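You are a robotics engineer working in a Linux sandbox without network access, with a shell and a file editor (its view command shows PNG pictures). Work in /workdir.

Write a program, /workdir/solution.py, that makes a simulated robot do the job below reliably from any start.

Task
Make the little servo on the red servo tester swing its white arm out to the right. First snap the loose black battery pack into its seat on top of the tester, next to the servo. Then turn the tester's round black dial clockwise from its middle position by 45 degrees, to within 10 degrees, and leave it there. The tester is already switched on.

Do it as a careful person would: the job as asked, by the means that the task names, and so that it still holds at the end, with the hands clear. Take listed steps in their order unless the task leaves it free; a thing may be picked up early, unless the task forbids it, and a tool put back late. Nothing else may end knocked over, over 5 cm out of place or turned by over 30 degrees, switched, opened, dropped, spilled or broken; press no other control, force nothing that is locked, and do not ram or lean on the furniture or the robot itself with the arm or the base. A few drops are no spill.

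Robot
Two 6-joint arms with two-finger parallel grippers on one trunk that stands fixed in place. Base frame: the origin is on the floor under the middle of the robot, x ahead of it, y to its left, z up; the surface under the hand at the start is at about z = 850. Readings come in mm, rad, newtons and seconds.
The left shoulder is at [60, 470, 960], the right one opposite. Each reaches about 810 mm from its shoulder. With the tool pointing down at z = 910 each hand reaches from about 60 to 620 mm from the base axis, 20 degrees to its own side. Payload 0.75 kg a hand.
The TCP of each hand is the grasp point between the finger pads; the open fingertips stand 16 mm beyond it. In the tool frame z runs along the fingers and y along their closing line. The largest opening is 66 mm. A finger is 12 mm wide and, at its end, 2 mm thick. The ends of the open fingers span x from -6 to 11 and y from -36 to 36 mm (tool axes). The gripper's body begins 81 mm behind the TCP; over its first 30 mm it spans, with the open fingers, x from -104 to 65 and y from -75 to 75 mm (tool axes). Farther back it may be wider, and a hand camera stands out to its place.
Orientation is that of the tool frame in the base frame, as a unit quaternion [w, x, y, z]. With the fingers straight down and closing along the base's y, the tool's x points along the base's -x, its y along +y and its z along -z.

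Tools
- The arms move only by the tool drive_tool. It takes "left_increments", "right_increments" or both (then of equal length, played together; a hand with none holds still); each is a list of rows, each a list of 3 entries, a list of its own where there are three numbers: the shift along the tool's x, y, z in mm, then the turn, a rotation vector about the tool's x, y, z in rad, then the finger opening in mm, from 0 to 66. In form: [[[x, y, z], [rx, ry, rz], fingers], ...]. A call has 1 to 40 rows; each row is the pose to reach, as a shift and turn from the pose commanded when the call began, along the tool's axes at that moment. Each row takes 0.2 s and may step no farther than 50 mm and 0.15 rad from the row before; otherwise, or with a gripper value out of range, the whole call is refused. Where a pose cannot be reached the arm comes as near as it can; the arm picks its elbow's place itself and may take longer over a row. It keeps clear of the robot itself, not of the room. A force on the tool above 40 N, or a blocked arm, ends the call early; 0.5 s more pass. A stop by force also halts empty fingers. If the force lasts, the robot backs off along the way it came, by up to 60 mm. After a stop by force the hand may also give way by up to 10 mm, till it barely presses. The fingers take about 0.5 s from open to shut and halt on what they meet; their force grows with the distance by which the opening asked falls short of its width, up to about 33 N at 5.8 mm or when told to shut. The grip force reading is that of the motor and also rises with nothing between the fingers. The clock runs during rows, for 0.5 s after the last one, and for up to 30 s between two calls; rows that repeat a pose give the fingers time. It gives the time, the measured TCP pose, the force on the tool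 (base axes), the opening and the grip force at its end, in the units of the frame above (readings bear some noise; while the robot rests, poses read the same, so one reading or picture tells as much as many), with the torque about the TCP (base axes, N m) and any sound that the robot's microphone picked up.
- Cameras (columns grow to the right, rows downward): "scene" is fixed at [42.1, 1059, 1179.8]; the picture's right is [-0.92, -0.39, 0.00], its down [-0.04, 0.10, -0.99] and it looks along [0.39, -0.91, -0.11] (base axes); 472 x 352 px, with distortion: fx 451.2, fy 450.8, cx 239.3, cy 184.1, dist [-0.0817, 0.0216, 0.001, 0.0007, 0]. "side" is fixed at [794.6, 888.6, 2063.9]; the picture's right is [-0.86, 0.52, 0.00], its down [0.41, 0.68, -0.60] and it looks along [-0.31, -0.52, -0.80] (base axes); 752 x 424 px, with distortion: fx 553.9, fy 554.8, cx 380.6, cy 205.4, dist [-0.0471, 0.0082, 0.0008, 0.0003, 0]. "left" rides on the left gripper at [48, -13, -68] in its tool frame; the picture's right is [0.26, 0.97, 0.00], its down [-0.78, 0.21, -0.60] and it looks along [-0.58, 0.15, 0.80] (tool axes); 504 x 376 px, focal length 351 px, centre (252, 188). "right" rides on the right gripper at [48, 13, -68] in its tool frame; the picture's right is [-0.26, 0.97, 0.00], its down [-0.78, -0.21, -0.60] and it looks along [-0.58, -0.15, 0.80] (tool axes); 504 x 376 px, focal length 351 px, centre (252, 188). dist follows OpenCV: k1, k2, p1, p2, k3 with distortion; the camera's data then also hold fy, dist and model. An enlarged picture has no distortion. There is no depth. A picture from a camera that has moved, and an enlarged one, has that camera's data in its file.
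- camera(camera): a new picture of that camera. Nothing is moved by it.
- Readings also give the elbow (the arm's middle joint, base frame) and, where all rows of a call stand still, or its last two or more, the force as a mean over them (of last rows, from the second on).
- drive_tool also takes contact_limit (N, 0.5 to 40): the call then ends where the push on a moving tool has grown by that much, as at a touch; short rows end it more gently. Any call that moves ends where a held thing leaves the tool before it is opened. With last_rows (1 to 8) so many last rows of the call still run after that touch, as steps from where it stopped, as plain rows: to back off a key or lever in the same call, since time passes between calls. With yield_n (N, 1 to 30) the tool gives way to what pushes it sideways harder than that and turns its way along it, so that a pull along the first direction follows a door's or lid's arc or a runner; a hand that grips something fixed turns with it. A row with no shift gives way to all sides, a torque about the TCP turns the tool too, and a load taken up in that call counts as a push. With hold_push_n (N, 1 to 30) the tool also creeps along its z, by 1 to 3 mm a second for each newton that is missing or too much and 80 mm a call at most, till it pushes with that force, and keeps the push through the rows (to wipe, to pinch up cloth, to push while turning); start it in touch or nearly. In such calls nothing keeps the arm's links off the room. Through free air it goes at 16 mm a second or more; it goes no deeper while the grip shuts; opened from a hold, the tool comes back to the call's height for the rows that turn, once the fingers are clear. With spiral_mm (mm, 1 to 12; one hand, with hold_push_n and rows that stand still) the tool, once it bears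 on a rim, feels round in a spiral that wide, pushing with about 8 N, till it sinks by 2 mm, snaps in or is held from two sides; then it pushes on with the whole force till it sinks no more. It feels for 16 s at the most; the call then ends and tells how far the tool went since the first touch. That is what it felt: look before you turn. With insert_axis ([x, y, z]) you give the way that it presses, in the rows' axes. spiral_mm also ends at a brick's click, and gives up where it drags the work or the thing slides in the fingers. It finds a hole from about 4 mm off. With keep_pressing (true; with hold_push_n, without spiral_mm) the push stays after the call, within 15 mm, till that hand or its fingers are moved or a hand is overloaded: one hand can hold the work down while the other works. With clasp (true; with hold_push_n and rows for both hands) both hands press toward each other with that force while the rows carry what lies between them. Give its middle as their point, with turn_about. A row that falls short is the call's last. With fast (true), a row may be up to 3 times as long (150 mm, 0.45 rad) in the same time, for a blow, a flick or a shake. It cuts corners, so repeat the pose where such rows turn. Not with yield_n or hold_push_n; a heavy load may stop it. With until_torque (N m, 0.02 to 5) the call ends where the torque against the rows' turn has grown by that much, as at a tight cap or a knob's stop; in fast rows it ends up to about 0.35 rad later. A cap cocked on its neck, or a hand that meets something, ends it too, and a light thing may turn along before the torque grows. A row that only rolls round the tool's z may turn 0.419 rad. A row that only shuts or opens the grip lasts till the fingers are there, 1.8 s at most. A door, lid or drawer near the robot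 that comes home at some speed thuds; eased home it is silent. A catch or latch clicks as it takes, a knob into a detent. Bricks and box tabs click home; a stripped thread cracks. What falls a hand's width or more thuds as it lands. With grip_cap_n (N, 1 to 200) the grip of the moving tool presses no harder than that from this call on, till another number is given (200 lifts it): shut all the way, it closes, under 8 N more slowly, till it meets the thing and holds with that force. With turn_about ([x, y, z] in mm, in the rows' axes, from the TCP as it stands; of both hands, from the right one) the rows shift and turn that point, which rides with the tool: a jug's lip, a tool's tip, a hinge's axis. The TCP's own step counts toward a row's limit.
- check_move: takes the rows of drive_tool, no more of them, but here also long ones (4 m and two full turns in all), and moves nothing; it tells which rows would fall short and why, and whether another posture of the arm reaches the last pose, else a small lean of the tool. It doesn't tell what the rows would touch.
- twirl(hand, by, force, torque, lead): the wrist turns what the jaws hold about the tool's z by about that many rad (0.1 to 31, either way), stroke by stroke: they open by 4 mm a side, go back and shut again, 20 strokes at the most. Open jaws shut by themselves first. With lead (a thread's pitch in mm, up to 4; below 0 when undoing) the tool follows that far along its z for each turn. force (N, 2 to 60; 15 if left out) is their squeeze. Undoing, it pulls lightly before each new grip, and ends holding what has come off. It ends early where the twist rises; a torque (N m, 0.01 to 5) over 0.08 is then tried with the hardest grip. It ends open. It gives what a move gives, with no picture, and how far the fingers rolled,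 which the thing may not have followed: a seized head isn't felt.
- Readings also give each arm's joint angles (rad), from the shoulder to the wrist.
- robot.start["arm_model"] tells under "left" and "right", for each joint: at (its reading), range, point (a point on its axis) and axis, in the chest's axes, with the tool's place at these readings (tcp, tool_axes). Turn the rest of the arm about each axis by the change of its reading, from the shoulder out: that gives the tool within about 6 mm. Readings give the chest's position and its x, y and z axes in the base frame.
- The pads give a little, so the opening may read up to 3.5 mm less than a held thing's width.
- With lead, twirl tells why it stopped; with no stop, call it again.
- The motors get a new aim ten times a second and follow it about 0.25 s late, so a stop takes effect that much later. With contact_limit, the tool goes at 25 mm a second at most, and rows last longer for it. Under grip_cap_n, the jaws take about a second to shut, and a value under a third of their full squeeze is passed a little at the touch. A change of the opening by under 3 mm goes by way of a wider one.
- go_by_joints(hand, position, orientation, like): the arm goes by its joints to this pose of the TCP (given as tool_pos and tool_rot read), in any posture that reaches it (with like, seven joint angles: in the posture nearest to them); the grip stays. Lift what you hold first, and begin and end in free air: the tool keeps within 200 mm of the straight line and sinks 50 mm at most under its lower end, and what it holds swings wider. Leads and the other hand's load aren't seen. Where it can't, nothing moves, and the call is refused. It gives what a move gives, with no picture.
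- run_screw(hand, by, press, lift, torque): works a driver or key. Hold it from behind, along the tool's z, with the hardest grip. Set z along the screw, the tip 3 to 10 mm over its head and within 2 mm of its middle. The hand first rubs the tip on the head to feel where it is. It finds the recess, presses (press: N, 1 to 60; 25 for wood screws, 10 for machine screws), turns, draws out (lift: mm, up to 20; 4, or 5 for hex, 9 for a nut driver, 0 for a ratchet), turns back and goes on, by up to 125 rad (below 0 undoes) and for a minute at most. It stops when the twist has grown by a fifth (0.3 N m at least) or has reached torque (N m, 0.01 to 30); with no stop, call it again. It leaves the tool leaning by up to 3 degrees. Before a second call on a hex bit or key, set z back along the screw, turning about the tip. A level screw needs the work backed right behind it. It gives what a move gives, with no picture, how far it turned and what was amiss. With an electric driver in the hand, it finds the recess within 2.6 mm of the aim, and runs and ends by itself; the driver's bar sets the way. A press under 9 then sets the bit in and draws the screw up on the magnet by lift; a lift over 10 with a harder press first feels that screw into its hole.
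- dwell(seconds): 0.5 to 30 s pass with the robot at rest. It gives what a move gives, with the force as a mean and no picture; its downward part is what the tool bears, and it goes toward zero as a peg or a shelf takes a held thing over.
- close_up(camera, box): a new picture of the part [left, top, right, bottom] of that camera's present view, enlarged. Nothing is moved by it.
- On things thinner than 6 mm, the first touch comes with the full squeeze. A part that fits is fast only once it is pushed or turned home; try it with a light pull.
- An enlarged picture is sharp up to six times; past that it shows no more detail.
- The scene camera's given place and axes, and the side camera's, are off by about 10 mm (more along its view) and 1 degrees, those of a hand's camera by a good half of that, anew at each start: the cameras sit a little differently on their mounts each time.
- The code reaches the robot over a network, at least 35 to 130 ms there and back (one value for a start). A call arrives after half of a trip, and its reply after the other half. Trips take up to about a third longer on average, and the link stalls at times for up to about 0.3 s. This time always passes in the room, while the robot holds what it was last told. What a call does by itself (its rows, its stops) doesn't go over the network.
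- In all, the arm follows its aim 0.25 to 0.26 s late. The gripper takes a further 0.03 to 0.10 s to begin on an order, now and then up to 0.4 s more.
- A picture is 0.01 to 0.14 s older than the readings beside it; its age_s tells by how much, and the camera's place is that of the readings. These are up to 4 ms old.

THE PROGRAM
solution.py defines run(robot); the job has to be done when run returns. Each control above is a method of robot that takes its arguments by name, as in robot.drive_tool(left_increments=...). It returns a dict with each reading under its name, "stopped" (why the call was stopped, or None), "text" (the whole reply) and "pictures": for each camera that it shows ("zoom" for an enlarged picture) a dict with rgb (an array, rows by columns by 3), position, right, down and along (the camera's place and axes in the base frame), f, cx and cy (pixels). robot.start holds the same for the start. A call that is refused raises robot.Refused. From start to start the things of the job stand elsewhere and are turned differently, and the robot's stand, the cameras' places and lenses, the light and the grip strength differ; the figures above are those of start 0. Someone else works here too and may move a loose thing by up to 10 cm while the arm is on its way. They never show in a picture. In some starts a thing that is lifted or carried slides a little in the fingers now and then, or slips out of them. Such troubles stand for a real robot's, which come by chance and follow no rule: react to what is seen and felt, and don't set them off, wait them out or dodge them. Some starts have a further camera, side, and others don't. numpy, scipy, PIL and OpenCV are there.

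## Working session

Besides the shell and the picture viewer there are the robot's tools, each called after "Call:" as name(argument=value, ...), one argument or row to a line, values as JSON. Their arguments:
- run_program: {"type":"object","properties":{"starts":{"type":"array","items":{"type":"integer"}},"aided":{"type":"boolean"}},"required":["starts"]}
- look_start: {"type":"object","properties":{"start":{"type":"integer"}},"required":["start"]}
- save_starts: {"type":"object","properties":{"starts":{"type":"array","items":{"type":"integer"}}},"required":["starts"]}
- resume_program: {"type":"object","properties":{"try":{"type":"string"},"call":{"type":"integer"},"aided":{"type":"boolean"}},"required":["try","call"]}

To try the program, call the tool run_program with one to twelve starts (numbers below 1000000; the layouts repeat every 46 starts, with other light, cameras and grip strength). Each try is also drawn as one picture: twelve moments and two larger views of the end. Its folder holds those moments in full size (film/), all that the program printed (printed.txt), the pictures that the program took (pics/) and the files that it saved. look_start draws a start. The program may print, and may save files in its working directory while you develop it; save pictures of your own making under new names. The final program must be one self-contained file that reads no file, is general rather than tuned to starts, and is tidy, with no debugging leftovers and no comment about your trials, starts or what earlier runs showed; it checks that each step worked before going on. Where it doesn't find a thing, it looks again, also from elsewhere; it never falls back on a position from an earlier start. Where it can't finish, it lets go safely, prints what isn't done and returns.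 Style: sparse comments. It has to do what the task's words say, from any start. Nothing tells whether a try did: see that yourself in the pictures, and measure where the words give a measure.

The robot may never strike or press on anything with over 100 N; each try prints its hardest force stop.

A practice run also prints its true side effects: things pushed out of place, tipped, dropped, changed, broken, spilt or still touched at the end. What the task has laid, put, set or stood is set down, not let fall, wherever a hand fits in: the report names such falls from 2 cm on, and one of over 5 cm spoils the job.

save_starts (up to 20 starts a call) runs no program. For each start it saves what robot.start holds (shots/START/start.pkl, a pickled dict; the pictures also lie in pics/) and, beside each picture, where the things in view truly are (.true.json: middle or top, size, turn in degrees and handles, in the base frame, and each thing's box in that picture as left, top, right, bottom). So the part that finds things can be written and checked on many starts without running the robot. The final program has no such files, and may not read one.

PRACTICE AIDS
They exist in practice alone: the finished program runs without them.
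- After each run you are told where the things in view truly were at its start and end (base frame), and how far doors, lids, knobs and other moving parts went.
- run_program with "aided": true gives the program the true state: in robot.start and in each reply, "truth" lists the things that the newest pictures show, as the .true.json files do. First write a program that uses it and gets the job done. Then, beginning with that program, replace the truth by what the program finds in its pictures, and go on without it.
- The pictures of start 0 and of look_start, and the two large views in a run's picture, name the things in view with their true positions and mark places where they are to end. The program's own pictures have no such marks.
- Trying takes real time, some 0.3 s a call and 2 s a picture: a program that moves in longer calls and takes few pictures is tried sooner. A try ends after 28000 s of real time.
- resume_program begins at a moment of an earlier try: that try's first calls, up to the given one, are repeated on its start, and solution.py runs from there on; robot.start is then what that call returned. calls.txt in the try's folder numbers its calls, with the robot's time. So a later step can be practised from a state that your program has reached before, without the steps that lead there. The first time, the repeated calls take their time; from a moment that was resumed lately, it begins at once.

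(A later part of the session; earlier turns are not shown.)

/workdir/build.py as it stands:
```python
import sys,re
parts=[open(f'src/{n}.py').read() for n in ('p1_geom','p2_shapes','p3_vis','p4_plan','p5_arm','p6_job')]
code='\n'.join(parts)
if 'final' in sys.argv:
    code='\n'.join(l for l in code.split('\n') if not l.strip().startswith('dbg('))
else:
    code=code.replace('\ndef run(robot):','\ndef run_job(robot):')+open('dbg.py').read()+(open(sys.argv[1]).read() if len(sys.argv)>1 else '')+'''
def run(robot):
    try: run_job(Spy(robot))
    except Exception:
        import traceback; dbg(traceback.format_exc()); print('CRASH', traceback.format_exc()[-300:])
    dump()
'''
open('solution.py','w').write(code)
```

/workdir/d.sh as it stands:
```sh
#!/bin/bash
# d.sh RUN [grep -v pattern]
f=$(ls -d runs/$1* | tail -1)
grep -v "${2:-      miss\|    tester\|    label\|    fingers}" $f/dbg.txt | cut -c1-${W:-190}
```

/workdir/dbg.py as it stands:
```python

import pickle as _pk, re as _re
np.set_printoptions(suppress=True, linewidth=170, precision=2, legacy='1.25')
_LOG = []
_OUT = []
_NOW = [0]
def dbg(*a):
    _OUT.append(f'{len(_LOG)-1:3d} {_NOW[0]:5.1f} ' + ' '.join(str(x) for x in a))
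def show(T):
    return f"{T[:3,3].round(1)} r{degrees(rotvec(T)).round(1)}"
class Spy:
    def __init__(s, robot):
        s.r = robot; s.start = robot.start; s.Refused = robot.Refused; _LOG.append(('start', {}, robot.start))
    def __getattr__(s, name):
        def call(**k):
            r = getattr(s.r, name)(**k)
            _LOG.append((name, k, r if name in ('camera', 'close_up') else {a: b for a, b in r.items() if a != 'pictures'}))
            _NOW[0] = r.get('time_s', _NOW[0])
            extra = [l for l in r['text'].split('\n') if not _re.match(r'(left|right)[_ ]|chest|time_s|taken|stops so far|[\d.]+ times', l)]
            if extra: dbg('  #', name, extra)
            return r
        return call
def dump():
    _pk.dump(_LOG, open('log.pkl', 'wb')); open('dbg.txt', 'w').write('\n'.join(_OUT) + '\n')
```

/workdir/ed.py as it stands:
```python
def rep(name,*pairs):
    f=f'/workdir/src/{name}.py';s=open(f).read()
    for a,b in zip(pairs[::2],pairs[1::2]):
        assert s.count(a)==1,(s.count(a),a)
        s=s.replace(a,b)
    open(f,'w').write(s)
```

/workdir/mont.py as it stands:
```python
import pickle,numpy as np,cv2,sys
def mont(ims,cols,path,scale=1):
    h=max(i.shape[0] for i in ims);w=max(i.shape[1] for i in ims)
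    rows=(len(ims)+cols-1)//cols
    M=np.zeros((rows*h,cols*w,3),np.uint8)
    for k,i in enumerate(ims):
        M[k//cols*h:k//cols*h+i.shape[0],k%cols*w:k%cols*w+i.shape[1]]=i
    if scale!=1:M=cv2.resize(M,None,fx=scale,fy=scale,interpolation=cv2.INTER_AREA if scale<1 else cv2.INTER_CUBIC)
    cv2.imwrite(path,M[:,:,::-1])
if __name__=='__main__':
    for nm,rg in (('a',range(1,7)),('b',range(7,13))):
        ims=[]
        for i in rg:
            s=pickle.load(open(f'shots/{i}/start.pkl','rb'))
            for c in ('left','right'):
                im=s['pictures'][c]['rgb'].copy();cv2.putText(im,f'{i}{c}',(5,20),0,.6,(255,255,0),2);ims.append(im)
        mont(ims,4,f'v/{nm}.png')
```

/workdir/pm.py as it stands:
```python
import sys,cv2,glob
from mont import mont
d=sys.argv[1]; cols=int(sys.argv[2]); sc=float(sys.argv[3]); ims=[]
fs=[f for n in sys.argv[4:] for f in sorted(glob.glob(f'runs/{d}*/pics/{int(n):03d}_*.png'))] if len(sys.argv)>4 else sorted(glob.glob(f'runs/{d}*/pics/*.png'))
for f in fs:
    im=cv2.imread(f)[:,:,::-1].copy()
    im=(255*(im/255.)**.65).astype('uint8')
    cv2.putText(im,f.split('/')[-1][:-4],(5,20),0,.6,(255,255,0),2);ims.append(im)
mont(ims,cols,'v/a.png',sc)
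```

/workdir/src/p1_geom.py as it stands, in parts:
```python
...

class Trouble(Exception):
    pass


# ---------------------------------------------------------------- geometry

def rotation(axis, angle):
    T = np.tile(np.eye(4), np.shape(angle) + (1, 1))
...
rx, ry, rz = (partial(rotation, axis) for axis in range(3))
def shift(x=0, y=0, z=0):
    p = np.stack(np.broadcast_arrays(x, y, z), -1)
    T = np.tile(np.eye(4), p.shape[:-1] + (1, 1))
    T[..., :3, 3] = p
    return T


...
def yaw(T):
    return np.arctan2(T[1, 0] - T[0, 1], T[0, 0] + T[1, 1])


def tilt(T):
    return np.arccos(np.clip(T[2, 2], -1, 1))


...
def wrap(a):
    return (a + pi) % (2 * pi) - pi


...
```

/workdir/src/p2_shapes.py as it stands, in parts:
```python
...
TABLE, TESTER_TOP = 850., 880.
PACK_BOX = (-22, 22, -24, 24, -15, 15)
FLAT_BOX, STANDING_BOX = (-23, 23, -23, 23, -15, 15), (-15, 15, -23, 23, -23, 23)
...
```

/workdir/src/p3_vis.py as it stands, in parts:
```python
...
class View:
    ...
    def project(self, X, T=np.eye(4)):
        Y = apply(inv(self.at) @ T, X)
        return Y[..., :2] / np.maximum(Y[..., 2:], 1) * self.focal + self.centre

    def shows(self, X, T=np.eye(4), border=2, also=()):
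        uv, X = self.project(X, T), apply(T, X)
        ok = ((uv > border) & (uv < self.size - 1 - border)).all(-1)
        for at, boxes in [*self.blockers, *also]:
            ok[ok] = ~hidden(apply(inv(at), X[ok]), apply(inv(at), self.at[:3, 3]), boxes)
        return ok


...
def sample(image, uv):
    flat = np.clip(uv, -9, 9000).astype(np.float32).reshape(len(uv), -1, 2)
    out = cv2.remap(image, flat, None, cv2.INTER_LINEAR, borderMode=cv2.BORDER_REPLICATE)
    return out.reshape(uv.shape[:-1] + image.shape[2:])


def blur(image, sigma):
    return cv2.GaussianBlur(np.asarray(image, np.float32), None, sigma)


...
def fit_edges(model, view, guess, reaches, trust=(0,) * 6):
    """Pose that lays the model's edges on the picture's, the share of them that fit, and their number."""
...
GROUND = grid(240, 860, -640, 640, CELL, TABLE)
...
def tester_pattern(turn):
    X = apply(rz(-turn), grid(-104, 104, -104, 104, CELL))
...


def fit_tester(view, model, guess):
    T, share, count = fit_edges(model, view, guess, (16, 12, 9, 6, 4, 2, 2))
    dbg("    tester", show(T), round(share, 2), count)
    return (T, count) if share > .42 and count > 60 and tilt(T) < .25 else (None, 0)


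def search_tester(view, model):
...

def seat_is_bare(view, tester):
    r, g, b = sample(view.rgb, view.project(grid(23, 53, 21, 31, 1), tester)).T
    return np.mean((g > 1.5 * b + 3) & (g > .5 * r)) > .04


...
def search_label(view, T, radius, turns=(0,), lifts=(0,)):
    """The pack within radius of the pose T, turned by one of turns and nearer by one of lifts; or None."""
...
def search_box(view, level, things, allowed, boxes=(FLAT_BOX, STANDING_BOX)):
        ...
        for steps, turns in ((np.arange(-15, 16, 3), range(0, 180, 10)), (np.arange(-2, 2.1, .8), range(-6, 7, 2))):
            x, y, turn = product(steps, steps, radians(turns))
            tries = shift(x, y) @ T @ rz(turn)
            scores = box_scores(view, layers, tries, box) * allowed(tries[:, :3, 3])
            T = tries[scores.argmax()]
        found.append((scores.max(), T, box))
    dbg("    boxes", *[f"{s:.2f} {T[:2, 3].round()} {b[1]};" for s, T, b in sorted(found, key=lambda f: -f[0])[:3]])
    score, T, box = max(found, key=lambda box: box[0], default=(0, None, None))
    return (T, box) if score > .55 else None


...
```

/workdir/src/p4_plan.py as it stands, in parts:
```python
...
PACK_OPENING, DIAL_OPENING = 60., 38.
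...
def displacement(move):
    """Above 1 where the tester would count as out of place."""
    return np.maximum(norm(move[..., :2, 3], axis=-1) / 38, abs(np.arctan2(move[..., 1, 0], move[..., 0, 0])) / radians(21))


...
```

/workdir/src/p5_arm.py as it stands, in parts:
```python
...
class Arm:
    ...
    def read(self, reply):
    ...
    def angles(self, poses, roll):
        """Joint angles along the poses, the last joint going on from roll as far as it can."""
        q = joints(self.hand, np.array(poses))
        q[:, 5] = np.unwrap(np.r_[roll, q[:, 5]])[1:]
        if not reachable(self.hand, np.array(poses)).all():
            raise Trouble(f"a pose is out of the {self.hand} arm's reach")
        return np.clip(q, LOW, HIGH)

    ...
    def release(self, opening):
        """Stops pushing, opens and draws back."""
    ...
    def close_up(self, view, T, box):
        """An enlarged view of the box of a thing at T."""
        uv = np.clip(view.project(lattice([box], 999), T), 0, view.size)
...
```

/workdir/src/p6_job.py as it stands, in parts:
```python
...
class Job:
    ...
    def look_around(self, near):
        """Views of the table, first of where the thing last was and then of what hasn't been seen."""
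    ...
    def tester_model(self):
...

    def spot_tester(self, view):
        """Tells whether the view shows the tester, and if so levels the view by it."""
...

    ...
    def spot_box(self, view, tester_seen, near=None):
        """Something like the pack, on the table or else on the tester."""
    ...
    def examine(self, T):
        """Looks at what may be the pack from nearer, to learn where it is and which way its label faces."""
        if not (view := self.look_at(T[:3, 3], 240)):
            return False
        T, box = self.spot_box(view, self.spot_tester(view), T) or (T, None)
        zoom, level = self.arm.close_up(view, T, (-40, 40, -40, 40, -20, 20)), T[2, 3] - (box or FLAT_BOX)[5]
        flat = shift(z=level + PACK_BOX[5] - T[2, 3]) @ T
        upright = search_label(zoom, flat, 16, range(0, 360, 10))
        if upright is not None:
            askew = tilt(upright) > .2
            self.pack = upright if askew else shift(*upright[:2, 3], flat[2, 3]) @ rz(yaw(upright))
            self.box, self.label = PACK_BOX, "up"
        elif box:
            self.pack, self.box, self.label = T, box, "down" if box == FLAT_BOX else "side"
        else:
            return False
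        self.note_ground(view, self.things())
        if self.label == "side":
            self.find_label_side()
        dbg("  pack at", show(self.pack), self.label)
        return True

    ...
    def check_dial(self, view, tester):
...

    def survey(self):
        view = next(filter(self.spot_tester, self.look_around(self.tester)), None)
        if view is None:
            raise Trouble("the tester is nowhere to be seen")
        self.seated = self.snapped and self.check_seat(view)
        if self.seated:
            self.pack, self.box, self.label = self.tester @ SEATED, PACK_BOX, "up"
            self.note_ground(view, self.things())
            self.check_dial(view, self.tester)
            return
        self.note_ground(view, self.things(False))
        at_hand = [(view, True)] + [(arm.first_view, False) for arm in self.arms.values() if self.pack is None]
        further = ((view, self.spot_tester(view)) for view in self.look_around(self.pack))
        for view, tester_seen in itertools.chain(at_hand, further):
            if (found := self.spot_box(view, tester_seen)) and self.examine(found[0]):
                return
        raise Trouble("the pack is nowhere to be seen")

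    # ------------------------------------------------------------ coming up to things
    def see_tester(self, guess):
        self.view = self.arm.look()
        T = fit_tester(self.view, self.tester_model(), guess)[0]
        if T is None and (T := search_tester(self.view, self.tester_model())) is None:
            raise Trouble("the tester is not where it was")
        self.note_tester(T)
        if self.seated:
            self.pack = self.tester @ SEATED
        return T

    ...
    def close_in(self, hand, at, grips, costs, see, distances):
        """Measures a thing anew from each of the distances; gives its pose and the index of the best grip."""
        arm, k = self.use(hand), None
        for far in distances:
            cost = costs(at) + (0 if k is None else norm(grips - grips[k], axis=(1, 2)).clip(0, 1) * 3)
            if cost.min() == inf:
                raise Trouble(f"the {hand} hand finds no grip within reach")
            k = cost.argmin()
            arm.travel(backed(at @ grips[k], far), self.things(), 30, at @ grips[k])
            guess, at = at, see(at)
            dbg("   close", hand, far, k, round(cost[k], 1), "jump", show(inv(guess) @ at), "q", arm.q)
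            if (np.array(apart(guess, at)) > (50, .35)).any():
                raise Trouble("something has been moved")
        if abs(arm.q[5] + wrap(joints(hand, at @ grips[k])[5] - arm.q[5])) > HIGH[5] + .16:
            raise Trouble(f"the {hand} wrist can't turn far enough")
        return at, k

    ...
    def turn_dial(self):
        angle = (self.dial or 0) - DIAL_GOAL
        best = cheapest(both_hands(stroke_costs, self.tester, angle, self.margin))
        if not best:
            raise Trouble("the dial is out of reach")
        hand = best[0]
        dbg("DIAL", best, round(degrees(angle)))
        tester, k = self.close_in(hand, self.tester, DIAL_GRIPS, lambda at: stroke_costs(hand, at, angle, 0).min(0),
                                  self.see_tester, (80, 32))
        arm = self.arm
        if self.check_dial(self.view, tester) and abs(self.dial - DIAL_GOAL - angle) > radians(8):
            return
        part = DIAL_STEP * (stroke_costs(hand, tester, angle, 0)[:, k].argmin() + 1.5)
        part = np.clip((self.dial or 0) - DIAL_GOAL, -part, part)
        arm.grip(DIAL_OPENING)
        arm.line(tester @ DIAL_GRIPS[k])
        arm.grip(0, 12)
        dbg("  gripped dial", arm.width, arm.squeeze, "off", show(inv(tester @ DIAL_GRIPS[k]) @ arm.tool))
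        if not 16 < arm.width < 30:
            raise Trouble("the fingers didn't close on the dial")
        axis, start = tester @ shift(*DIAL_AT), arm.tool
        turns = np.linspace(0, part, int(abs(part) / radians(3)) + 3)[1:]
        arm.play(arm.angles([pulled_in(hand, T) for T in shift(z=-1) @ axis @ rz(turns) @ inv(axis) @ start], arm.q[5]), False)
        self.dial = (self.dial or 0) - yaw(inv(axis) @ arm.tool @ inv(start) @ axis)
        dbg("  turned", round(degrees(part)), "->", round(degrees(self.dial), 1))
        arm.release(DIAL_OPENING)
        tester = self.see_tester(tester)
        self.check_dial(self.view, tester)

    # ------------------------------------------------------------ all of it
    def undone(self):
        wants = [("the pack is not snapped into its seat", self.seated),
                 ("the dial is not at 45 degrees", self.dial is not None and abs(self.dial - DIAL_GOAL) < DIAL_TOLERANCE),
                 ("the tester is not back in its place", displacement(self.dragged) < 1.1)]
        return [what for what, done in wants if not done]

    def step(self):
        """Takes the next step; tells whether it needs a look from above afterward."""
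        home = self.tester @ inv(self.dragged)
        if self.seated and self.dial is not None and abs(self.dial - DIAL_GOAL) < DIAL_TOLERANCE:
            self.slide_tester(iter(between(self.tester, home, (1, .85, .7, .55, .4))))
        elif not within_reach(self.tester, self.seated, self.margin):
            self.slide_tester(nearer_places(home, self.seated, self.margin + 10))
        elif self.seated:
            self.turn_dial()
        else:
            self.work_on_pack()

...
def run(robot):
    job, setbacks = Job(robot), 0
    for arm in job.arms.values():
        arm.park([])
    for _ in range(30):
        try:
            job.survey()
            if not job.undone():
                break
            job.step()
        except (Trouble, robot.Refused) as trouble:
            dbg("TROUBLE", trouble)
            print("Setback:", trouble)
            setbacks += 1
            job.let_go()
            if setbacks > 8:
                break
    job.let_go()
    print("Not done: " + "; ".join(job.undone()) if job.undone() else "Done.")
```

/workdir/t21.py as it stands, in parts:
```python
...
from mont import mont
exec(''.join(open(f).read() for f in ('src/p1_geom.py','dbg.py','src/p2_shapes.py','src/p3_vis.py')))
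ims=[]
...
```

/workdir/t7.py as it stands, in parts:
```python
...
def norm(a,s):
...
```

View /workdir/v/a.png

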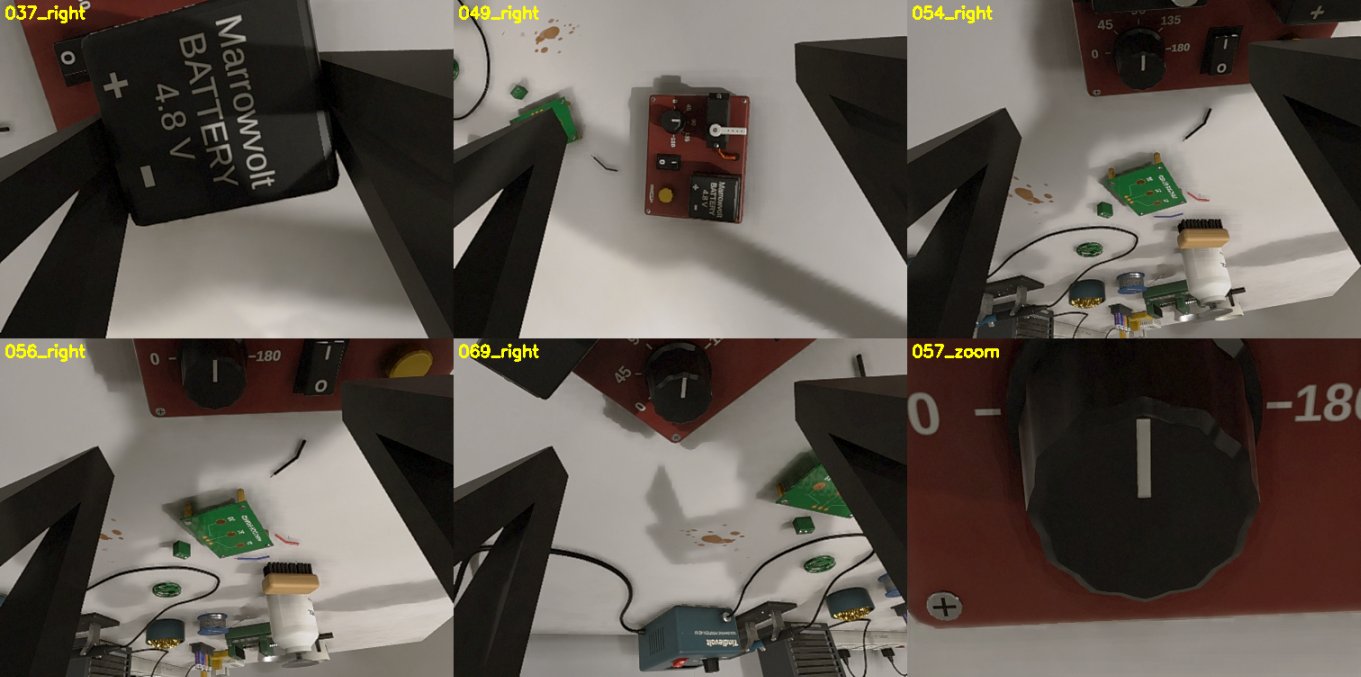

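```bash
cd /workdir; python3 - <<'EOF'
from ed import rep
rep('p1_geom',
'''class Trouble(Exception):
    pass
''','''class Trouble(Exception):
    pass


class OutOfReach(Trouble):
    pass
''')
s=open('src/p3_vis.py').read()
a=s.index('def fit_tester(');b=s.index('def seat_is_bare')
s=s[:a]+'''def search_tester(view, model, near=None):
    """The tester's pose, anywhere in the view or close to the pose near; or None."""
    X = GROUND + [0, 0, TESTER_TOP - TABLE]
    r, g, _ = sample(view.rgb, view.project(X)).transpose(2, 0, 1)
    red = view.shows(X) * np.clip(((r - g) / (r + g + 10) - .25) * 8, -1, 1)
    turns = radians(np.arange(0, 360, 7.5))
    scores = np.array([cv2.filter2D(red, -1, tester_pattern(turn), borderType=cv2.BORDER_CONSTANT) for turn in turns])
    scores = (scores * (blur(red > 0, 8) > .2)).reshape(len(turns), -1)
    X, best = X.reshape(-1, 3), scores.max(1)
    if near is None:
        peaks = [k for k in np.argsort(-best) if best[k] >= max(best[k - 1], best[k + 1 - len(best)], 1)]
        guesses = [shift(*X[scores[k].argmax()]) @ rz(turns[k]) for k in peaks[:5]]
    else:
        scores = np.where(norm(X - near[:3, 3], axis=1) < 45, scores, -inf)
        guesses = [near] + [shift(*X[scores[k].argmax()]) @ rz(turns[k])
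                            for k in np.argsort(abs(wrap(turns - yaw(near))))[:3]]
    fits = [fit_edges(model, view, T, (16, 12, 9, 6, 4, 2, 2)) for T in guesses]
    if not fits:
        return None
    T, share, count = fit_edges(model, view, max(fits, key=lambda fit: fit[1] * fit[2])[0], (6, 4, 2, 2))
    dbg("    tester", show(T), round(share, 2), count, [round(fit[1], 2) for fit in fits])
    sure = share > .42 and count > 60 or near is not None and share > .55 and count > 30
    return T if sure and tilt(T) < .25 else None


'''+s[b:]
s=s.replace("return (T, box) if score > .55 else None","return (T, box) if score > .5 else None")
open('src/p3_vis.py','w').write(s)
rep('p4_plan','''/ 38, abs(np.arctan2(move[..., 1, 0], move[..., 0, 0])) / radians(21))''','''/ 43, abs(np.arctan2(move[..., 1, 0], move[..., 0, 0])) / radians(26))''')
rep('p5_arm','''raise Trouble(f"a pose is out of the {self.hand} arm's reach")''','''raise OutOfReach(f"a pose is out of the {self.hand} arm's reach")''')
rep('p6_job',
'''        T, box = self.spot_box(view, self.spot_tester(view), T) or (T, None)
        zoom, level = self.arm.close_up(view, T, (-40, 40, -40, 40, -20, 20)), T[2, 3] - (box or FLAT_BOX)[5]
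        flat = shift(z=level + PACK_BOX[5] - T[2, 3]) @ T
        upright = search_label(zoom, flat, 16, range(0, 360, 10))
''','''        T, box = self.spot_box(view, self.spot_tester(view), T) or (T, None)
        flat = shift(*T[:2, 3], (TESTER_TOP if T[2, 3] > TESTER_TOP else TABLE) + PACK_BOX[5])
        upright = search_label(self.arm.close_up(view, flat, (-60, 60, -60, 60, 0, 15)), flat, 40, range(0, 360, 10))
''',
'''        at_hand = [(view, True)] + [(arm.first_view, False) for arm in self.arms.values() if self.pack is None]
        further = ((view, self.spot_tester(view)) for view in self.look_around(self.pack))
        for view, tester_seen in itertools.chain(at_hand, further):
            if (found := self.spot_box(view, tester_seen)) and self.examine(found[0]):
                return
        raise Trouble("the pack is nowhere to be seen")
''','''        if not any(found and self.examine(found[0]) for found in self.leads(view)):
            raise Trouble("the pack is nowhere to be seen")
''',
'''    def survey(self):
''','''    def leads(self, view):
        """Places where the pack may be, the likeliest first."""
        yield self.spot_box(view, True)
        if self.pack is None:
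            yield from (self.spot_box(arm.first_view, False) for arm in self.arms.values())
        else:
            yield self.pack, self.box
        yield from (self.spot_box(view, self.spot_tester(view)) for view in self.look_around(self.pack))

    def survey(self):
''',
'''        T = fit_tester(self.view, self.tester_model(), guess)[0]
        if T is None and (T := search_tester(self.view, self.tester_model())) is None:
''','''        if (T := search_tester(self.view, self.tester_model(), guess)) is None:
''',
'''raise Trouble(f"the {hand} hand finds no grip within reach")''','''raise OutOfReach(f"the {hand} hand finds no grip within reach")''',
'''raise Trouble(f"the {hand} wrist can't turn far enough")''','''raise OutOfReach(f"the {hand} wrist can't turn far enough")''',
'''        arm.release(DIAL_OPENING)
        tester = self.see_tester(tester)
        self.check_dial(self.view, tester)
''','''        arm.release(DIAL_OPENING)
''',
'displacement(self.dragged) < 1.1)]','displacement(self.dragged) < 1)]',
'''        """Takes the next step; tells whether it needs a look from above afterward."""
''','',
'''            dbg("TROUBLE", trouble)
            print("Setback:", trouble)
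            setbacks += 1
''','''            dbg("TROUBLE", trouble)
            print("Setback:", trouble)
            setbacks += 1
            job.margin = min(job.margin + 6 * isinstance(trouble, OutOfReach), 26)
''')
EOF
python3 build.py; python3 -c "import solution"; time python3 t16.py
```

```text
0 drag left side0 askew0 lean30 n0 [-10. -10.] -6 | seat right 42 2.2 | dial right 45 lean36 0.7 0.4s
1 drag left side0 askew30 lean36 n0 [-40.  20.] 30 | seat left 36 3.4 | dial left 45 lean36 1.1 | BACK [True, True, True, True] 0.7s
2 seat left 36 0.7 | dial left 45 lean36 1.7 0.1s
3 seat right 24 0.1 | dial right 45 lean-18 2.3 0.1s
4 drag left side1 askew-7 lean54 n0 [-30.  30.] -24 | move right [460. -80.] -120 | seat left 42 2.1 | dial left 45 lean36 1.5 1.5s
5 seat right 36 1.4 | dial right 45 lean30 0.2 0.3s
6 seat right 42 1.3 | dial left 45 lean36 1.1 0.2s
7 seat right 36 0.7 | dial left 45 lean36 1.7 0.1s
8 drag right side0 askew0 lean30 n0 [-20. -10.] 12 | seat right 36 2.7 | dial right 45 lean30 0.2 0.4s
9 move right [460. -80.] -75 | seat left 36 2.1 | dial left 45 lean36 1.7 0.8s
10 move right [420. -40.] 165 | seat left 24 0.9 | dial left 20 lean42 6.0 0.6s
11 seat left 42 2.6 | dial left 35 lean48 3.2 0.1s
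12 drag right side0 askew0 lean24 n0 [-20. -20.] 12 | seat right 36 2.8 | dial right 45 lean36 1.8 0.4s
13 move left [420.   0.] 165 | seat left 24 0.1 | dial left 25 lean42 5.4 0.8s
14 drag right side1 askew30 lean54 n24 [-10. -10.] 12 | seat right 42 1.7 | dial right 40 lean48 3.2 0.8s
15 drag right side0 askew0 lean30 n0 [-30. -20.] 0 | seat right 36 2.7 | dial right 30 lean42 3.9 0.4s
16 move right [ 460. -160.] 30 | seat right 30 0.4 | dial left 20 lean42 6.6 1.3s
17 seat left 36 3.1 | dial left 45 lean42 2.4 0.2s
18 seat right 24 0.1 | dial left 15 lean48 8.2 0.2s
19 seat right 30 0.6 | dial right 45 lean36 1.3 0.1s
20 drag right side-1 askew-15 lean30 n0 [-40. -30.] -24 | seat right 12 2.4 | dial right 25 lean24 4.5 | BACK [False, False, False, False] 7.2s
21 drag left side0 askew0 lean36 n0 [-10. -10.] -12 | seat right 42 2.9 | dial left 45 lean48 2.4 0.5s
22 drag left side1 askew0 lean42 n0 [-20.  10.] -12 | move right [460. -80.] -120 | seat left 42 2.1 | dial left 45 lean30 0.5 1.2s
23 move left [420.   0.] 165 | seat left 24 0.4 | dial left 25 lean48 5.0 0.7s
24 seat right 24 0.1 | dial left 45 lean36 1.6 0.1s
25 seat right 30 1.6 | dial right 45 lean30 0.4 0.2s
26 move right [380. -80.] 60 | seat left 24 0.6 | dial right 45 lean30 0.6 1.1s
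27 seat right 24 2.7 | dial right 45 lean30 0.2 0.1s
28 drag right side1 askew0 lean48 n0 [-20. -20.] -18 | seat right 42 2.3 | dial right 45 lean30 0.6 0.4s
29 move left [420.   0.] 180 | seat left 24 1.3 | dial left 35 lean42 3.6 0.7s
30 seat right 24 0.1 | dial right 45 lean48 2.5 0.1s
31 seat right 24 0.1 | dial left 45 lean30 0.5 0.1s
32 drag left side0 askew0 lean24 n0 [-10.  10.] 6 | seat left 36 3.1 | dial left 45 lean30 0.5 0.4s
33 seat right 42 1.4 | dial right 45 lean30 0.2 0.2s
34 drag left side0 askew-7 lean42 n0 [-20. -20.] -12 | seat right 42 3.2 | dial right 45 lean42 2.0 0.3s
35 drag left side-1 askew0 lean48 n0 [-30.  10.] 24 | move right [460.   0.] 0 | seat left 24 0.1 | dial left 20 lean42 6.9 5.3s
real	0m30.415s
user	0m26.600s
sys	0m1.087s
```

Call:
run_program(
  starts=[1,4,10,24],
)

```text
start 1: the program ran to its end; ended at 475 s after 205 calls; force stops 0; side effects: none; picture: runs/017_start1/film.png
truly, at the start (base frame, mm): servo tester middle [704.0, 179.0, 884.0], turned -43.0 degrees; servo angle dial middle [660.0, 187.0, 889.0], turned to -0.0 degrees (shut -90.0, open 90.0); battery pack middle [500.0, 50.0, 865.0], turned -90.0 degrees; jumper wire middle [556.0, 328.0, 852.0], turned 50.0 degrees; practice board middle [620.0, 390.0, 858.0], turned -86.0 degrees; jumper wire middle [578.0, 452.0, 852.0], turned -55.0 degrees
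truly, at the end (base frame, mm): servo tester middle [700.0, 178.0, 884.0], turned -45.0 degrees; servo angle dial middle [656.0, 188.0, 889.0], turned to 45.5 degrees (shut -90.0, open 90.0); alcohol dispenser dish middle [600.0, 600.0, 950.0], slid to -0.0 (shut 0.0, open 7.0); flux brush middle [588.0, 525.0, 866.0], turned -32.0 degrees; jumper wire middle [556.0, 328.0, 852.0], turned 50.0 degrees; alcohol dispenser middle [600.0, 600.0, 894.0], turned -90.0 degrees; practice board middle [620.0, 390.0, 858.0], turned -86.0 degrees; jumper wire middle [619.0, 479.0, 852.0], turned -15.0 degrees
truly, parts that move: servo angle dial turns from -90 (shut) to 90 (open) degrees: -0 at the start, -0.1 to 45.5 on the way, 45.5 at the end; alcohol dispenser dish slides from 0 (shut) to 7 (open) mm: -0 at the start, -0 to -0 on the way, -0 at the end; sweep button slides from 0 (shut) to 3 (open) mm: -0 at the start, -0 to -0 on the way, -0 at the end; servo tester switch turns from -12 (shut) to 12 (open) degrees: 12 at the start, 12 to 12 on the way, 12 at the end; servo horn turns from -92 (shut) to 92 (open) degrees: -0 at the start, -0 to 45.3 on the way, 45.3 at the end; soldering station switch turns from -12 (shut) to 12 (open) degrees: -12 at the start, -12 to -12 on the way, -12 at the end; fifth-lowest-row far-left drawer slides from 0 (shut) to 118 (open) mm: 0 at the start, 0 to 0 on the way, 0 at the end; second-lowest-row far-left drawer slides from 0 (shut) to 118 (open) mm: 0 at the start, 0 to 0 on the way, 0 at the end
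Setback: the tester is not where it was
Setback: the tester is not where it was
Setback: the tester is not where it was
Setback: the tester is not where it was
Setback: the tester is not where it was
Setback: the tester is not where it was
Done.

start 4: the program ran to its end; ended at 301 s after 143 calls; force stops 2, the hardest at 40 N; side effects: none; picture: runs/017_start4/film.png
truly, at the start (base frame, mm): servo tester middle [683.0, 114.0, 884.0], turned -83.0 degrees; servo angle dial middle [655.0, 149.0, 889.0], turned to -0.0 degrees (shut -90.0, open 90.0); battery pack middle [450.0, -100.0, 865.0], turned -90.0 degrees; vise crank middle [540.0, 683.0, 886.0], turned to 0.0 degrees (shut 0.0, open 3960.0); jumper wire middle [506.0, 178.0, 852.0], turned 50.0 degrees; printed block middle [555.0, 572.0, 863.0], turned -66.0 degrees; alcohol dispenser dish middle [550.0, 450.0, 950.0], slid to -0.0 (shut 0.0, open 7.0); scrap cup middle [550.0, 820.0, 880.0], turned -90.0 degrees; sweep button middle [660.0, 69.0, 883.0], slid to -0.0 (shut 0.0, open 3.0); servo tester switch middle [656.0, 105.0, 882.0], turned to 12.0 degrees (shut -12.0, open 12.0); alcohol dispenser middle [550.0, 450.0, 894.0], turned -90.0 degrees
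truly, at the end (base frame, mm): servo tester middle [644.0, 127.0, 884.0], turned -107.0 degrees; servo angle dial middle [632.0, 170.0, 889.0], turned to 46.1 degrees (shut -90.0, open 90.0); alcohol dispenser dish middle [550.0, 450.0, 950.0], slid to -0.0 (shut 0.0, open 7.0); alcohol dispenser middle [550.0, 450.0, 894.0], turned -90.0 degrees; flux brush middle [538.0, 375.0, 866.0], turned -32.0 degrees; printed block middle [555.0, 572.0, 863.0], turned -66.0 degrees; jumper wire middle [528.0, 302.0, 852.0], turned -55.0 degrees; jumper wire middle [569.0, 329.0, 852.0], turned -15.0 degrees; vise crank middle [540.0, 683.0, 886.0], turned to 0.0 degrees (shut 0.0, open 3960.0)
truly, parts that move: servo angle dial turns from -90 (shut) to 90 (open) degrees: -0 at the start, -0 to 46.1 on the way, 46.1 at the end; vise crank turns from 0 (shut) to 3960 (open) degrees: 0 at the start, 0 to 0 on the way, 0 at the end; alcohol dispenser dish slides from 0 (shut) to 7 (open) mm: -0 at the start, -0 to -0 on the way, -0 at the end; sweep button slides from 0 (shut) to 3 (open) mm: -0 at the start, -0 to -0 on the way, -0 at the end; servo tester switch turns from -12 (shut) to 12 (open) degrees: 12 at the start, 12 to 12 on the way, 12 at the end; servo horn turns from -92 (shut) to 92 (open) degrees: -0 at the start, -0 to 45.7 on the way, 45.7 at the end; relays drawer slides from 0 (shut) to 118 (open) mm: 0 at the start, 0 to 0 on the way, 0 at the end; soldering station switch turns from -12 (shut) to 12 (open) degrees: -12 at the start, -12 to -12 on the way, -12 at the end
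Setback: stopped in row 6 (left hand): the force on the tool passed its limit at 40 N (the readings are from after the stop); the commanded pose is now the measured one
Setback: stopped in row 6 (left hand): the force on the tool passed its limit at 40 N (the readings are from after the stop); the commanded pose is now the measured one
Done.

start 10: the program ran to its end; ended at 80 s after 25 calls; force stops 0; side effects: servo tester/pack is still touched; servo tester/pack does not stay where it was left; picture: runs/017_start10/film.png
truly, at the start (base frame, mm): servo tester middle [637.0, 134.0, 884.0], turned 154.0 degrees; servo angle dial middle [682.0, 139.0, 889.0], turned to -0.0 degrees (shut -90.0, open 90.0); jumper wire middle [556.0, 228.0, 852.0], turned 50.0 degrees; battery pack middle [500.0, -50.0, 865.0], turned -90.0 degrees; sweep button middle [612.0, 177.0, 883.0], slid to -0.0 (shut 0.0, open 3.0); jumper wire middle [579.0, 351.0, 852.0], turned -55.0 degrees; practice board middle [620.0, 290.0, 858.0], turned -86.0 degrees; servo tester switch middle [644.0, 162.0, 882.0], turned to 12.0 degrees (shut -12.0, open 12.0); servo horn middle [647.0, 91.0, 921.0], turned to -0.0 degrees (shut -92.0, open 92.0); flux brush middle [588.0, 425.0, 866.0], turned -32.0 degrees; jumper wire middle [619.0, 379.0, 852.0], turned -15.0 degrees; alcohol dispenser dish middle [600.0, 500.0, 950.0], slid to -0.0 (shut 0.0, open 7.0); three-way terminal block middle [678.0, 315.0, 857.0], turned -62.0 degrees; alcohol dispenser middle [600.0, 500.0, 894.0], turned -90.0 degrees
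truly, at the end (base frame, mm): servo tester middle [637.0, 134.0, 884.0], turned 154.0 degrees; servo angle dial middle [682.0, 139.0, 889.0], turned to -0.0 degrees (shut -90.0, open 90.0); battery pack middle [500.0, -44.0, 873.0], turned -88.0 degrees; servo horn middle [647.0, 91.0, 921.0], turned to -0.0 degrees (shut -92.0, open 92.0); sweep button middle [612.0, 177.0, 883.0], slid to -0.0 (shut 0.0, open 3.0); servo tester switch middle [644.0, 162.0, 882.0], turned to 12.0 degrees (shut -12.0, open 12.0); jumper wire middle [556.0, 228.0, 852.0], turned 50.0 degrees; practice board middle [620.0, 290.0, 858.0], turned -86.0 degrees; alcohol dispenser dish middle [600.0, 500.0, 950.0], slid to -0.0 (shut 0.0, open 7.0); alcohol dispenser middle [600.0, 500.0, 894.0], turned -90.0 degrees; three-way terminal block middle [678.0, 315.0, 857.0], turned -62.0 degrees; flux brush middle [588.0, 425.0, 866.0], turned -32.0 degrees; jumper wire middle [579.0, 351.0, 852.0], turned -55.0 degrees
truly, parts that move: servo angle dial turns from -90 (shut) to 90 (open) degrees: -0 at the start, -0 to -0 on the way, -0 at the end; sweep button slides from 0 (shut) to 3 (open) mm: -0 at the start, -0 to -0 on the way, -0 at the end; servo tester switch turns from -12 (shut) to 12 (open) degrees: 12 at the start, 12 to 12 on the way, 12 at the end; servo horn turns from -92 (shut) to 92 (open) degrees: -0 at the start, -0 to -0 on the way, -0 at the end; alcohol dispenser dish slides from 0 (shut) to 7 (open) mm: -0 at the start, -0 to -0 on the way, -0 at the end
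Setback: the pack can't be made out between the fingers
CRASH ^^^^^^^^
  File "solution.py", line 1147, in set_down
    self.check_held(arm.look())
    ~~~~~~~~~~~~~~~^^^^^^^^^^^^
  File "solution.py", line 1139, in check_held
    raise Trouble("the pack can't be made out between the fingers")
<run_path>.Trouble: the pack can't be made out between the fingers

start 24: the program ran to its end; ended at 149 s after 61 calls; force stops 0; side effects: none; picture: runs/017_start24/film.png
truly, at the start (base frame, mm): servo tester middle [474.0, -40.0, 884.0], turned -161.0 degrees; servo angle dial middle [502.0, -5.0, 889.0], turned to -0.0 degrees (shut -90.0, open 90.0); sweep button middle [425.0, -27.0, 883.0], slid to -0.0 (shut 0.0, open 3.0); servo tester switch middle [459.0, -16.0, 882.0], turned to 12.0 degrees (shut -12.0, open 12.0); battery pack middle [450.0, -200.0, 865.0], turned -90.0 degrees; servo horn middle [511.0, -63.0, 921.0], turned to -0.0 degrees (shut -92.0, open 92.0); jumper wire middle [506.0, 78.0, 852.0], turned 50.0 degrees; jumper wire middle [528.0, 202.0, 852.0], turned -55.0 degrees; practice board middle [570.0, 140.0, 858.0], turned -86.0 degrees; flux brush middle [538.0, 275.0, 866.0], turned -32.0 degrees; jumper wire middle [569.0, 229.0, 852.0], turned -15.0 degrees; alcohol dispenser dish middle [550.0, 350.0, 950.0], slid to -0.0 (shut 0.0, open 7.0); three-way terminal block middle [628.0, 165.0, 857.0], turned -62.0 degrees; alcohol dispenser middle [550.0, 350.0, 894.0], turned -90.0 degrees
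truly, at the end (base frame, mm): servo tester middle [473.0, -41.0, 884.0], turned -161.0 degrees; servo angle dial middle [501.0, -6.0, 889.0], turned to 42.7 degrees (shut -90.0, open 90.0); alcohol dispenser dish middle [550.0, 350.0, 950.0], slid to -0.0 (shut 0.0, open 7.0); alcohol dispenser middle [550.0, 350.0, 894.0], turned -90.0 degrees; vise crank middle [540.0, 583.0, 886.0], turned to 0.0 degrees (shut 0.0, open 3960.0); printed block middle [555.0, 472.0, 863.0], turned -66.0 degrees; flux brush middle [538.0, 275.0, 866.0], turned -32.0 degrees
truly, parts that move: servo angle dial turns from -90 (shut) to 90 (open) degrees: -0 at the start, -0.4 to 42.7 on the way, 42.7 at the end; sweep button slides from 0 (shut) to 3 (open) mm: -0 at the start, -0 to -0 on the way, -0 at the end; servo tester switch turns from -12 (shut) to 12 (open) degrees: 12 at the start, 12 to 12 on the way, 12 at the end; servo horn turns from -92 (shut) to 92 (open) degrees: -0 at the start, -0 to 42.1 on the way, 42.1 at the end; alcohol dispenser dish slides from 0 (shut) to 7 (open) mm: -0 at the start, -0 to -0 on the way, -0 at the end; vise crank turns from 0 (shut) to 3960 (open) degrees: 0 at the start, 0 to 0 on the way, 0 at the end
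Done.
```

```bash
cd /workdir; W=170 ./d.sh 017_start10 "      miss\|    fingers" | tail -22; ls runs/017_start10/pics/*.png | tr '\n' ' '; echo; W=170 ./d.sh 017_start1/ "      miss\|    fingers\|    label\|    boxes\|    mark" | cut -c1-150 | sed -n 1,100p
```

```text
    raise Trouble("the pack can't be made out between the fingers")
<run_path>.Trouble: the pack can't be made out between the fingers

During handling of the above exception, another exception occurred:

Traceback (most recent call last):
  File "solution.py", line 1371, in run
    try: run_job(Spy(robot))
         ~~~~~~~^^^^^^^^^^^^
  File "solution.py", line 1340, in run_job
    job.let_go()
    ~~~~~~~~~~^^
  File "solution.py", line 1319, in let_go
    self.set_down(self.picked_at)
    ~~~~~~~~~~~~~^^^^^^^^^^^^^^^^
  File "solution.py", line 1147, in set_down
    self.check_held(arm.look())
    ~~~~~~~~~~~~~~~^^^^^^^^^^^^
  File "solution.py", line 1139, in check_held
    raise Trouble("the pack can't be made out between the fingers")
<run_path>.Trouble: the pack can't be made out between the fingers

runs/017_start10/pics/000_left.png runs/017_start10/pics/000_right.png runs/017_start10/pics/000_scene.png runs/017_start10/pics/000_side.png runs/017_start10/pics/009_right.png runs/017_start10/pics/012_right.png runs/017_start10/pics/013_zoom.png runs/017_start10/pics/017_right.png runs/017_start10/pics/019_right.png runs/017_start10/pics/026_right.png runs/017_start10/pics/031_right.png runs/017_start10/pics/036_right.png grep: runs/017_start1/solution.py/dbg.txt: Not a directory
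```

```bash
cd /workdir; cat > d.sh <<'EOF'
#!/bin/bash
# d.sh RUN [extra grep -v pattern]
grep -v "      miss\|    fingers${2:+\\|$2}" runs/$1/dbg.txt | grep '^ *[0-9]' | sed 's/  */ /g; s/\[ /[/g; s/\. / /g; s/\.\]/]/g' | cut -c1-${W:-150}
EOF
./d.sh 017_start10; python3 pm.py 017_start10 3 0.8 17 19 26 31 36; cp v/a.png v/b.png; echo; ./d.sh 017_start1 "    label\|    boxes\|    mark" | head -70
```

```text
 6 21.3 tester [638.3 119.8 865.3] r[0.1 2.8 154 ] 0.82 281 [0.82, 0.13, 0.12, 0.13, 0.15]
 6 21.3 tester at [640.9 129.1 880 ] r[-0 0 154]
 6 21.3 boxes 0.91 [503 -55] 23; 0.75 [505 -55] 15; 0.06 [571 64] 15;
 8 26.7 tester [601.8 74.3 861 ] r[0.5 -1.5 64 ] 0.23 39 [0.03, 0.05, 0.12, 0.23, 0.07]
 8 26.7 boxes 0.67 [504 -64] 23; 0.67 [504 -63] 15;
 9 26.7 label [503.2 -60.4 856.1] r[1.1 2.3 -89.8] 0.98
 9 26.7 pack at [503.2 -60.4 865 ] r[0 0 -89.9] up
 9 26.7 MOVE PACK right 29 [420 -40 865] r[0 0 165] False
 12 38.8 label [500.4 -52.8 861.4] r[3 1.1 -88.4] 0.98
 12 38.8 close right 80 29 0.1 jump [-7.6 -2.7 -3.6] r[1.2 2.6 1.4] q [0.61 0.72 0.89 0.36 1.3 2.13]
 14 41.2 label [501.2 -52.7 862.5] r[1.9 0.7 -88.3] 0.99
 14 41.2 close right 30 29 0.1 jump [-0.1 0.8 1.1] r[-0.4 -0.9 0.1] q [0.62 0.74 1.06 0.42 1.09 2 ]
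 17 46.5 gripped 47.9 33.1 off [0.4 1.7 -0.6] r[0.4 -0 0 ]
 19 48.3 label [502.7 -56.1 869.7] r[-0.6 -0.1 -88.5] 0.98
 19 48.3 held moved [0.2 2.5 0.4] r[-0.4 -1.1 0 ]
 22 64.2 label [428.8 -46.4 886.1] r[2.4 13.9 164.9] 0.14
 22 64.2 label [410.8 -26.7 883.4] r[8.9 1.4 175.6] 0.1
 22 64.2 label [409.6 -44.8 885.4] r[3 1.7 154.6] 0.09
 22 64.2 TROUBLE the pack can't be made out between the fingers
 25 80.1 label [503.5 -43.3 886.1] r[8.9 5 -87.5] 0.18
 25 80.1 label [492.2 -67.4 880.8] r[-0.2 -5.3 -77.4] 0.1
 25 80.1 label [501.6 -63 882.1] r[4.4 3.4 -101.3] 0.09
 25 80.1 Traceback (most recent call last):

 6 21.9 tester [683.5 189.1 874.2] r[-0.3 2.1 -40.8] 0.65 218 [0.65, 0.16, 0.09, 0.09, 0.11]
 6 21.9 tester at [693.1 186.9 880 ] r[-0 -0 -40.8]
 9 26.8 pack at [492.7 48.2 865 ] r[0 0 -87.8] up
 9 26.8 SLIDE ('left', 35) [-36.8 -18.6 0 ] r[0 -0 12]
 13 45.9 tester [704.8 178.5 874.9] r[-0 0.7 -40 ] 0.58 95 [0.11, 0.58, 0.58, 0.3]
 13 45.9 close left 80 35 0.9 jump [14.4 1.3 -5.1] r[-0.2 0.6 0.9] q [0.28 0.72 0.79 0.24 1.16 2.67]
 15 48.9 tester [705.2 177.9 875.3] r[0.1 0.6 -40 ] 0.57 82 [0.57, 0.57, 0.57, 0.19]
 15 48.9 close left 30 35 2.1 jump [0.7 -0.2 0.4] r[0.1 -0.1 -0 ] q [0.3 0.84 0.75 0.21 1.09 2.7 ]
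 18 55.5 gripped servo 20.2 18.8
 19 58.3 slid [1.1 -4.6 0.3] r[0.2 0.1 -0.5]
 24 64.8 tester [669.3 192.4 876.6] r[0 -0.1 -27.6] 0.5 69 [0.49, 0.49, 0.27, 0.24]
 24 64.8 dragged [-37.4 -12.2 0 ] r[0 0 12.4]
 26 67.8 tester [665.3 184.9 873.6] r[-1 0.7 -27.8] 0.59 225 [0.58, 0.1, 0.09, 0.09, 0.12]
 26 67.8 tester at [669.5 188.8 880 ] r[0 0 -27.8]
 29 73.4 pack at [496.7 47.4 865 ] r[0 0 -86.9] up
 29 73.4 SLIDE ('left', 42) [-9.7 -10.6 0 ] r[-0 0 11.6]
 32 86.0 tester [670.2 194.6 877.5] r[0.5 -0.4 -26.6] 0.64 129 [0.64, 0.64, 0.64, 0.22]
 32 86.0 close left 80 42 2.3 jump [-2 5.4 -2.5] r[0.6 -0.2 1.2] q [0.39 0.65 0.86 -0.02 1.2 -3.01]
 34 89.0 tester [670.2 193.6 877.3] r[0.4 -0.3 -26.9] 0.55 74 [0.56, 0.56, 0.32, 0.29]
 34 89.0 close left 30 42 2.2 jump [0.5 -0.9 -0.2] r[-0.2 0 -0.3] q [0.39 0.65 1.06 -0.03 1.02 -3.01]
 37 95.2 gripped servo 23.2 20.0
 38 97.3 slid [1.6 -3.7 0.9] r[0 0.6 -0.2]
 43 103.9 tester [660.3 193.2 878.2] r[0.3 -1 -15.6] 0.44 57 [0.44, 0.44, 0.44, 0.44]
 43 103.9 TROUBLE the tester is not where it was
 47 120.8 tester [670 187.8 882.3] r[-1.3 -2.7 -15.2] 0.6 231 [0.6, 0.11, 0.12, 0.11, 0.1]
 47 120.8 tester at [658.9 195.2 880 ] r[-0 -0 -15.2]
 49 125.4 tester [573 171.5 927.3] r[18.2 5 73.4] 0.1 14 [0.05, 0.06, 0.02, 0.1, 0.06]
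 50 125.4 pack at [509.3 42.8 865 ] r[0 0 -86] up
 50 125.4 SEAT ('left', 9) 3.3
 52 130.8 tester [658.4 186.7 877.7] r[-0.5 -0.6 -15.4] 0.7 241 [0.69, 0.7, 0.69, 0.7]
 52 130.8 close left 80 9 3.3 jump [1.7 -8.3 -2.3] r[-0.5 -0.6 -0.2] q [0.42 0.73 0.87 -0.12 0.93 -2.96]
 54 133.4 tester [657.8 186.4 877.6] r[-0.5 -0.4 -15.7] 0.73 228 [0.73, 0.73, 0.73, 0.73]
 54 133.4 close left 40 9 3.3 jump [-0.5 -0.5 -0.1] r[-0 0.2 -0.3] q [0.42 0.8 0.86 -0.11 0.84 -2.93]
 56 136.1 tester [657.4 186.1 878 ] r[-1.1 0.1 -15.8] 0.79 180 [0.79, 0.79, 0.79, 0.79]
 56 136.1 close left 15 9 3.3 jump [-0.3 -0.4 0.4] r[-0.6 0.4 -0.1] q [0.42 0.87 0.83 -0.11 0.82 -2.95]
 60 151.7 close left 80 9 0.4 jump [-6.5 -13.8 -7.6] r[-0.5 -0.4 -1.4] q [0.56 0.63 1.14 0.58 1.05 1.99]
 62 154.1 close left 30 9 0.4 jump [1.3 0.6 0.5] r[-0.5 0.1 -0.5] q [0.58 0.68 1.24 0.65 0.92 1.87]
 65 159.6 gripped 47.2 24.5 off [1.7 1.4 1.7] r[0.2 -0.5 0.2]
 67 161.4 held moved [1.6 2.4 0.9] r[0.3 0.9 -0.1]
 70 173.3 held moved [0 -0.3 -0.1] r[-0.1 -0.5 -0.1]
 70 173.3 past the pack [-0.2 -0.1 0 ] r[0 -0 0.3] 0.5 32
 73 178.6 # drive_tool ['heard: snap']
 73 178.6 peck [0 0] [-0.7 0.3 2.2] r[-0.3 0.1 0.2] -> [-0.2 0.6 0 ] r[0.4 0.4 -0.2] True
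 79 188.7 tester [665.6 186.8 880.3] r[-0.9 -2.8 -16.4] 0.54 132 [0.54, 0.11, 0.19, 0.12, 0.14]
 79 188.7 tester at [653.6 192.9 880 ] r[-0 -0 -16.4]
 80 188.7 in seat [2.3 1.3 -5.5] r[-0.3 -0.9 0.5]
 81 188.7 dial -0.6
 81 188.7 DIAL ('left', 9, 130) -46
 83 194.3 tester [660.2 193.8 887.4] r[-0.2 -3.7 -15.8] 0.66 116 [0.24, 0.66, 0.64, 0.65]
 83 194.3 close left 80 130 1.3 jump [6.1 2.8 7.4] r[0.4 -3.7 0.6] q [0.75 0.83 0.72 -0.71 1.43 -1.76]
 85 197.1 tester [658.9 191.5 887.7] r[0.2 -3.5 -16.3] 0.6 100 [0.6, 0.6, 0.6, 0.48]
 85 197.1 close left 32 130 1.6 jump [-0.6 -2.6 0.3] r[0.3 0.2 -0.5] q [0.72 0.84 0.86 -0.77 1.27 -1.63]
 86 197.1 dial -0.2
 89 203.4 gripped dial 23.5 12.0 off [-1.5 -0.3 2.8] r[0.2 0.1 -0.1]
 90 207.5 turned -45 -> 44.6
 96 217.9 tester [663.5 188.1 879.1] r[-0.6 -2.7 -17.3] 0.52 127 [0.52, 0.09, 0.17, 0.12, 0.16]
 96 217.9 tester at [651.6 192.7 880 ] r[0 0 -17.3]
 97 217.9 in seat [1.5 1.3 -5.8] r[0.2 -1.5 0.9]
 98 217.9 dial 41.0
 98 217.9 DIAL ('left', 0, 43) -4
100 222.0 tester [656.9 196.8 880.5] r[0.3 -1.5 -16.6] 0.73 101 [0.73, 0.73, 0.72, 0.36]
100 222.0 close left 80 43 0.1 jump [3.8 5.4 0.5] r[0.5 -1.4 0.7] q [0.56 0.67 0.87 -0.22 1.23 -2.58]
102 224.9 tester [656.6 194.9 879.9] r[-0.7 -0.9 -16.9] 0.64 74 [0.66, 0.66, 0.66, 0.69]
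102 224.9 close left 32 43 0.1 jump [0.3 -1.9 -0.6] r[-1.1 0.4 -0.3] q [0.56 0.68 1.02 -0.26 1.06 -2.52]
103 224.9 dial 42.4
106 231.3 gripped dial 23.7 11.8 off [2.6 1.3 0.9] r[-0.5 0.4 -0 ]
107 232.4 turned -3 -> 45.1
113 241.5 tester [664.4 188 879.4] r[-0.3 -2.9 -17 ] 0.51 125 [0.51, 0.08, 0.16, 0.14, 0.17]
113 241.5 tester at [651.5 191.3 880 ] r[-0 -0 -17]
114 241.5 in seat [1.3 1.1 -7 ] r[-0 -1.1 0.9]
```

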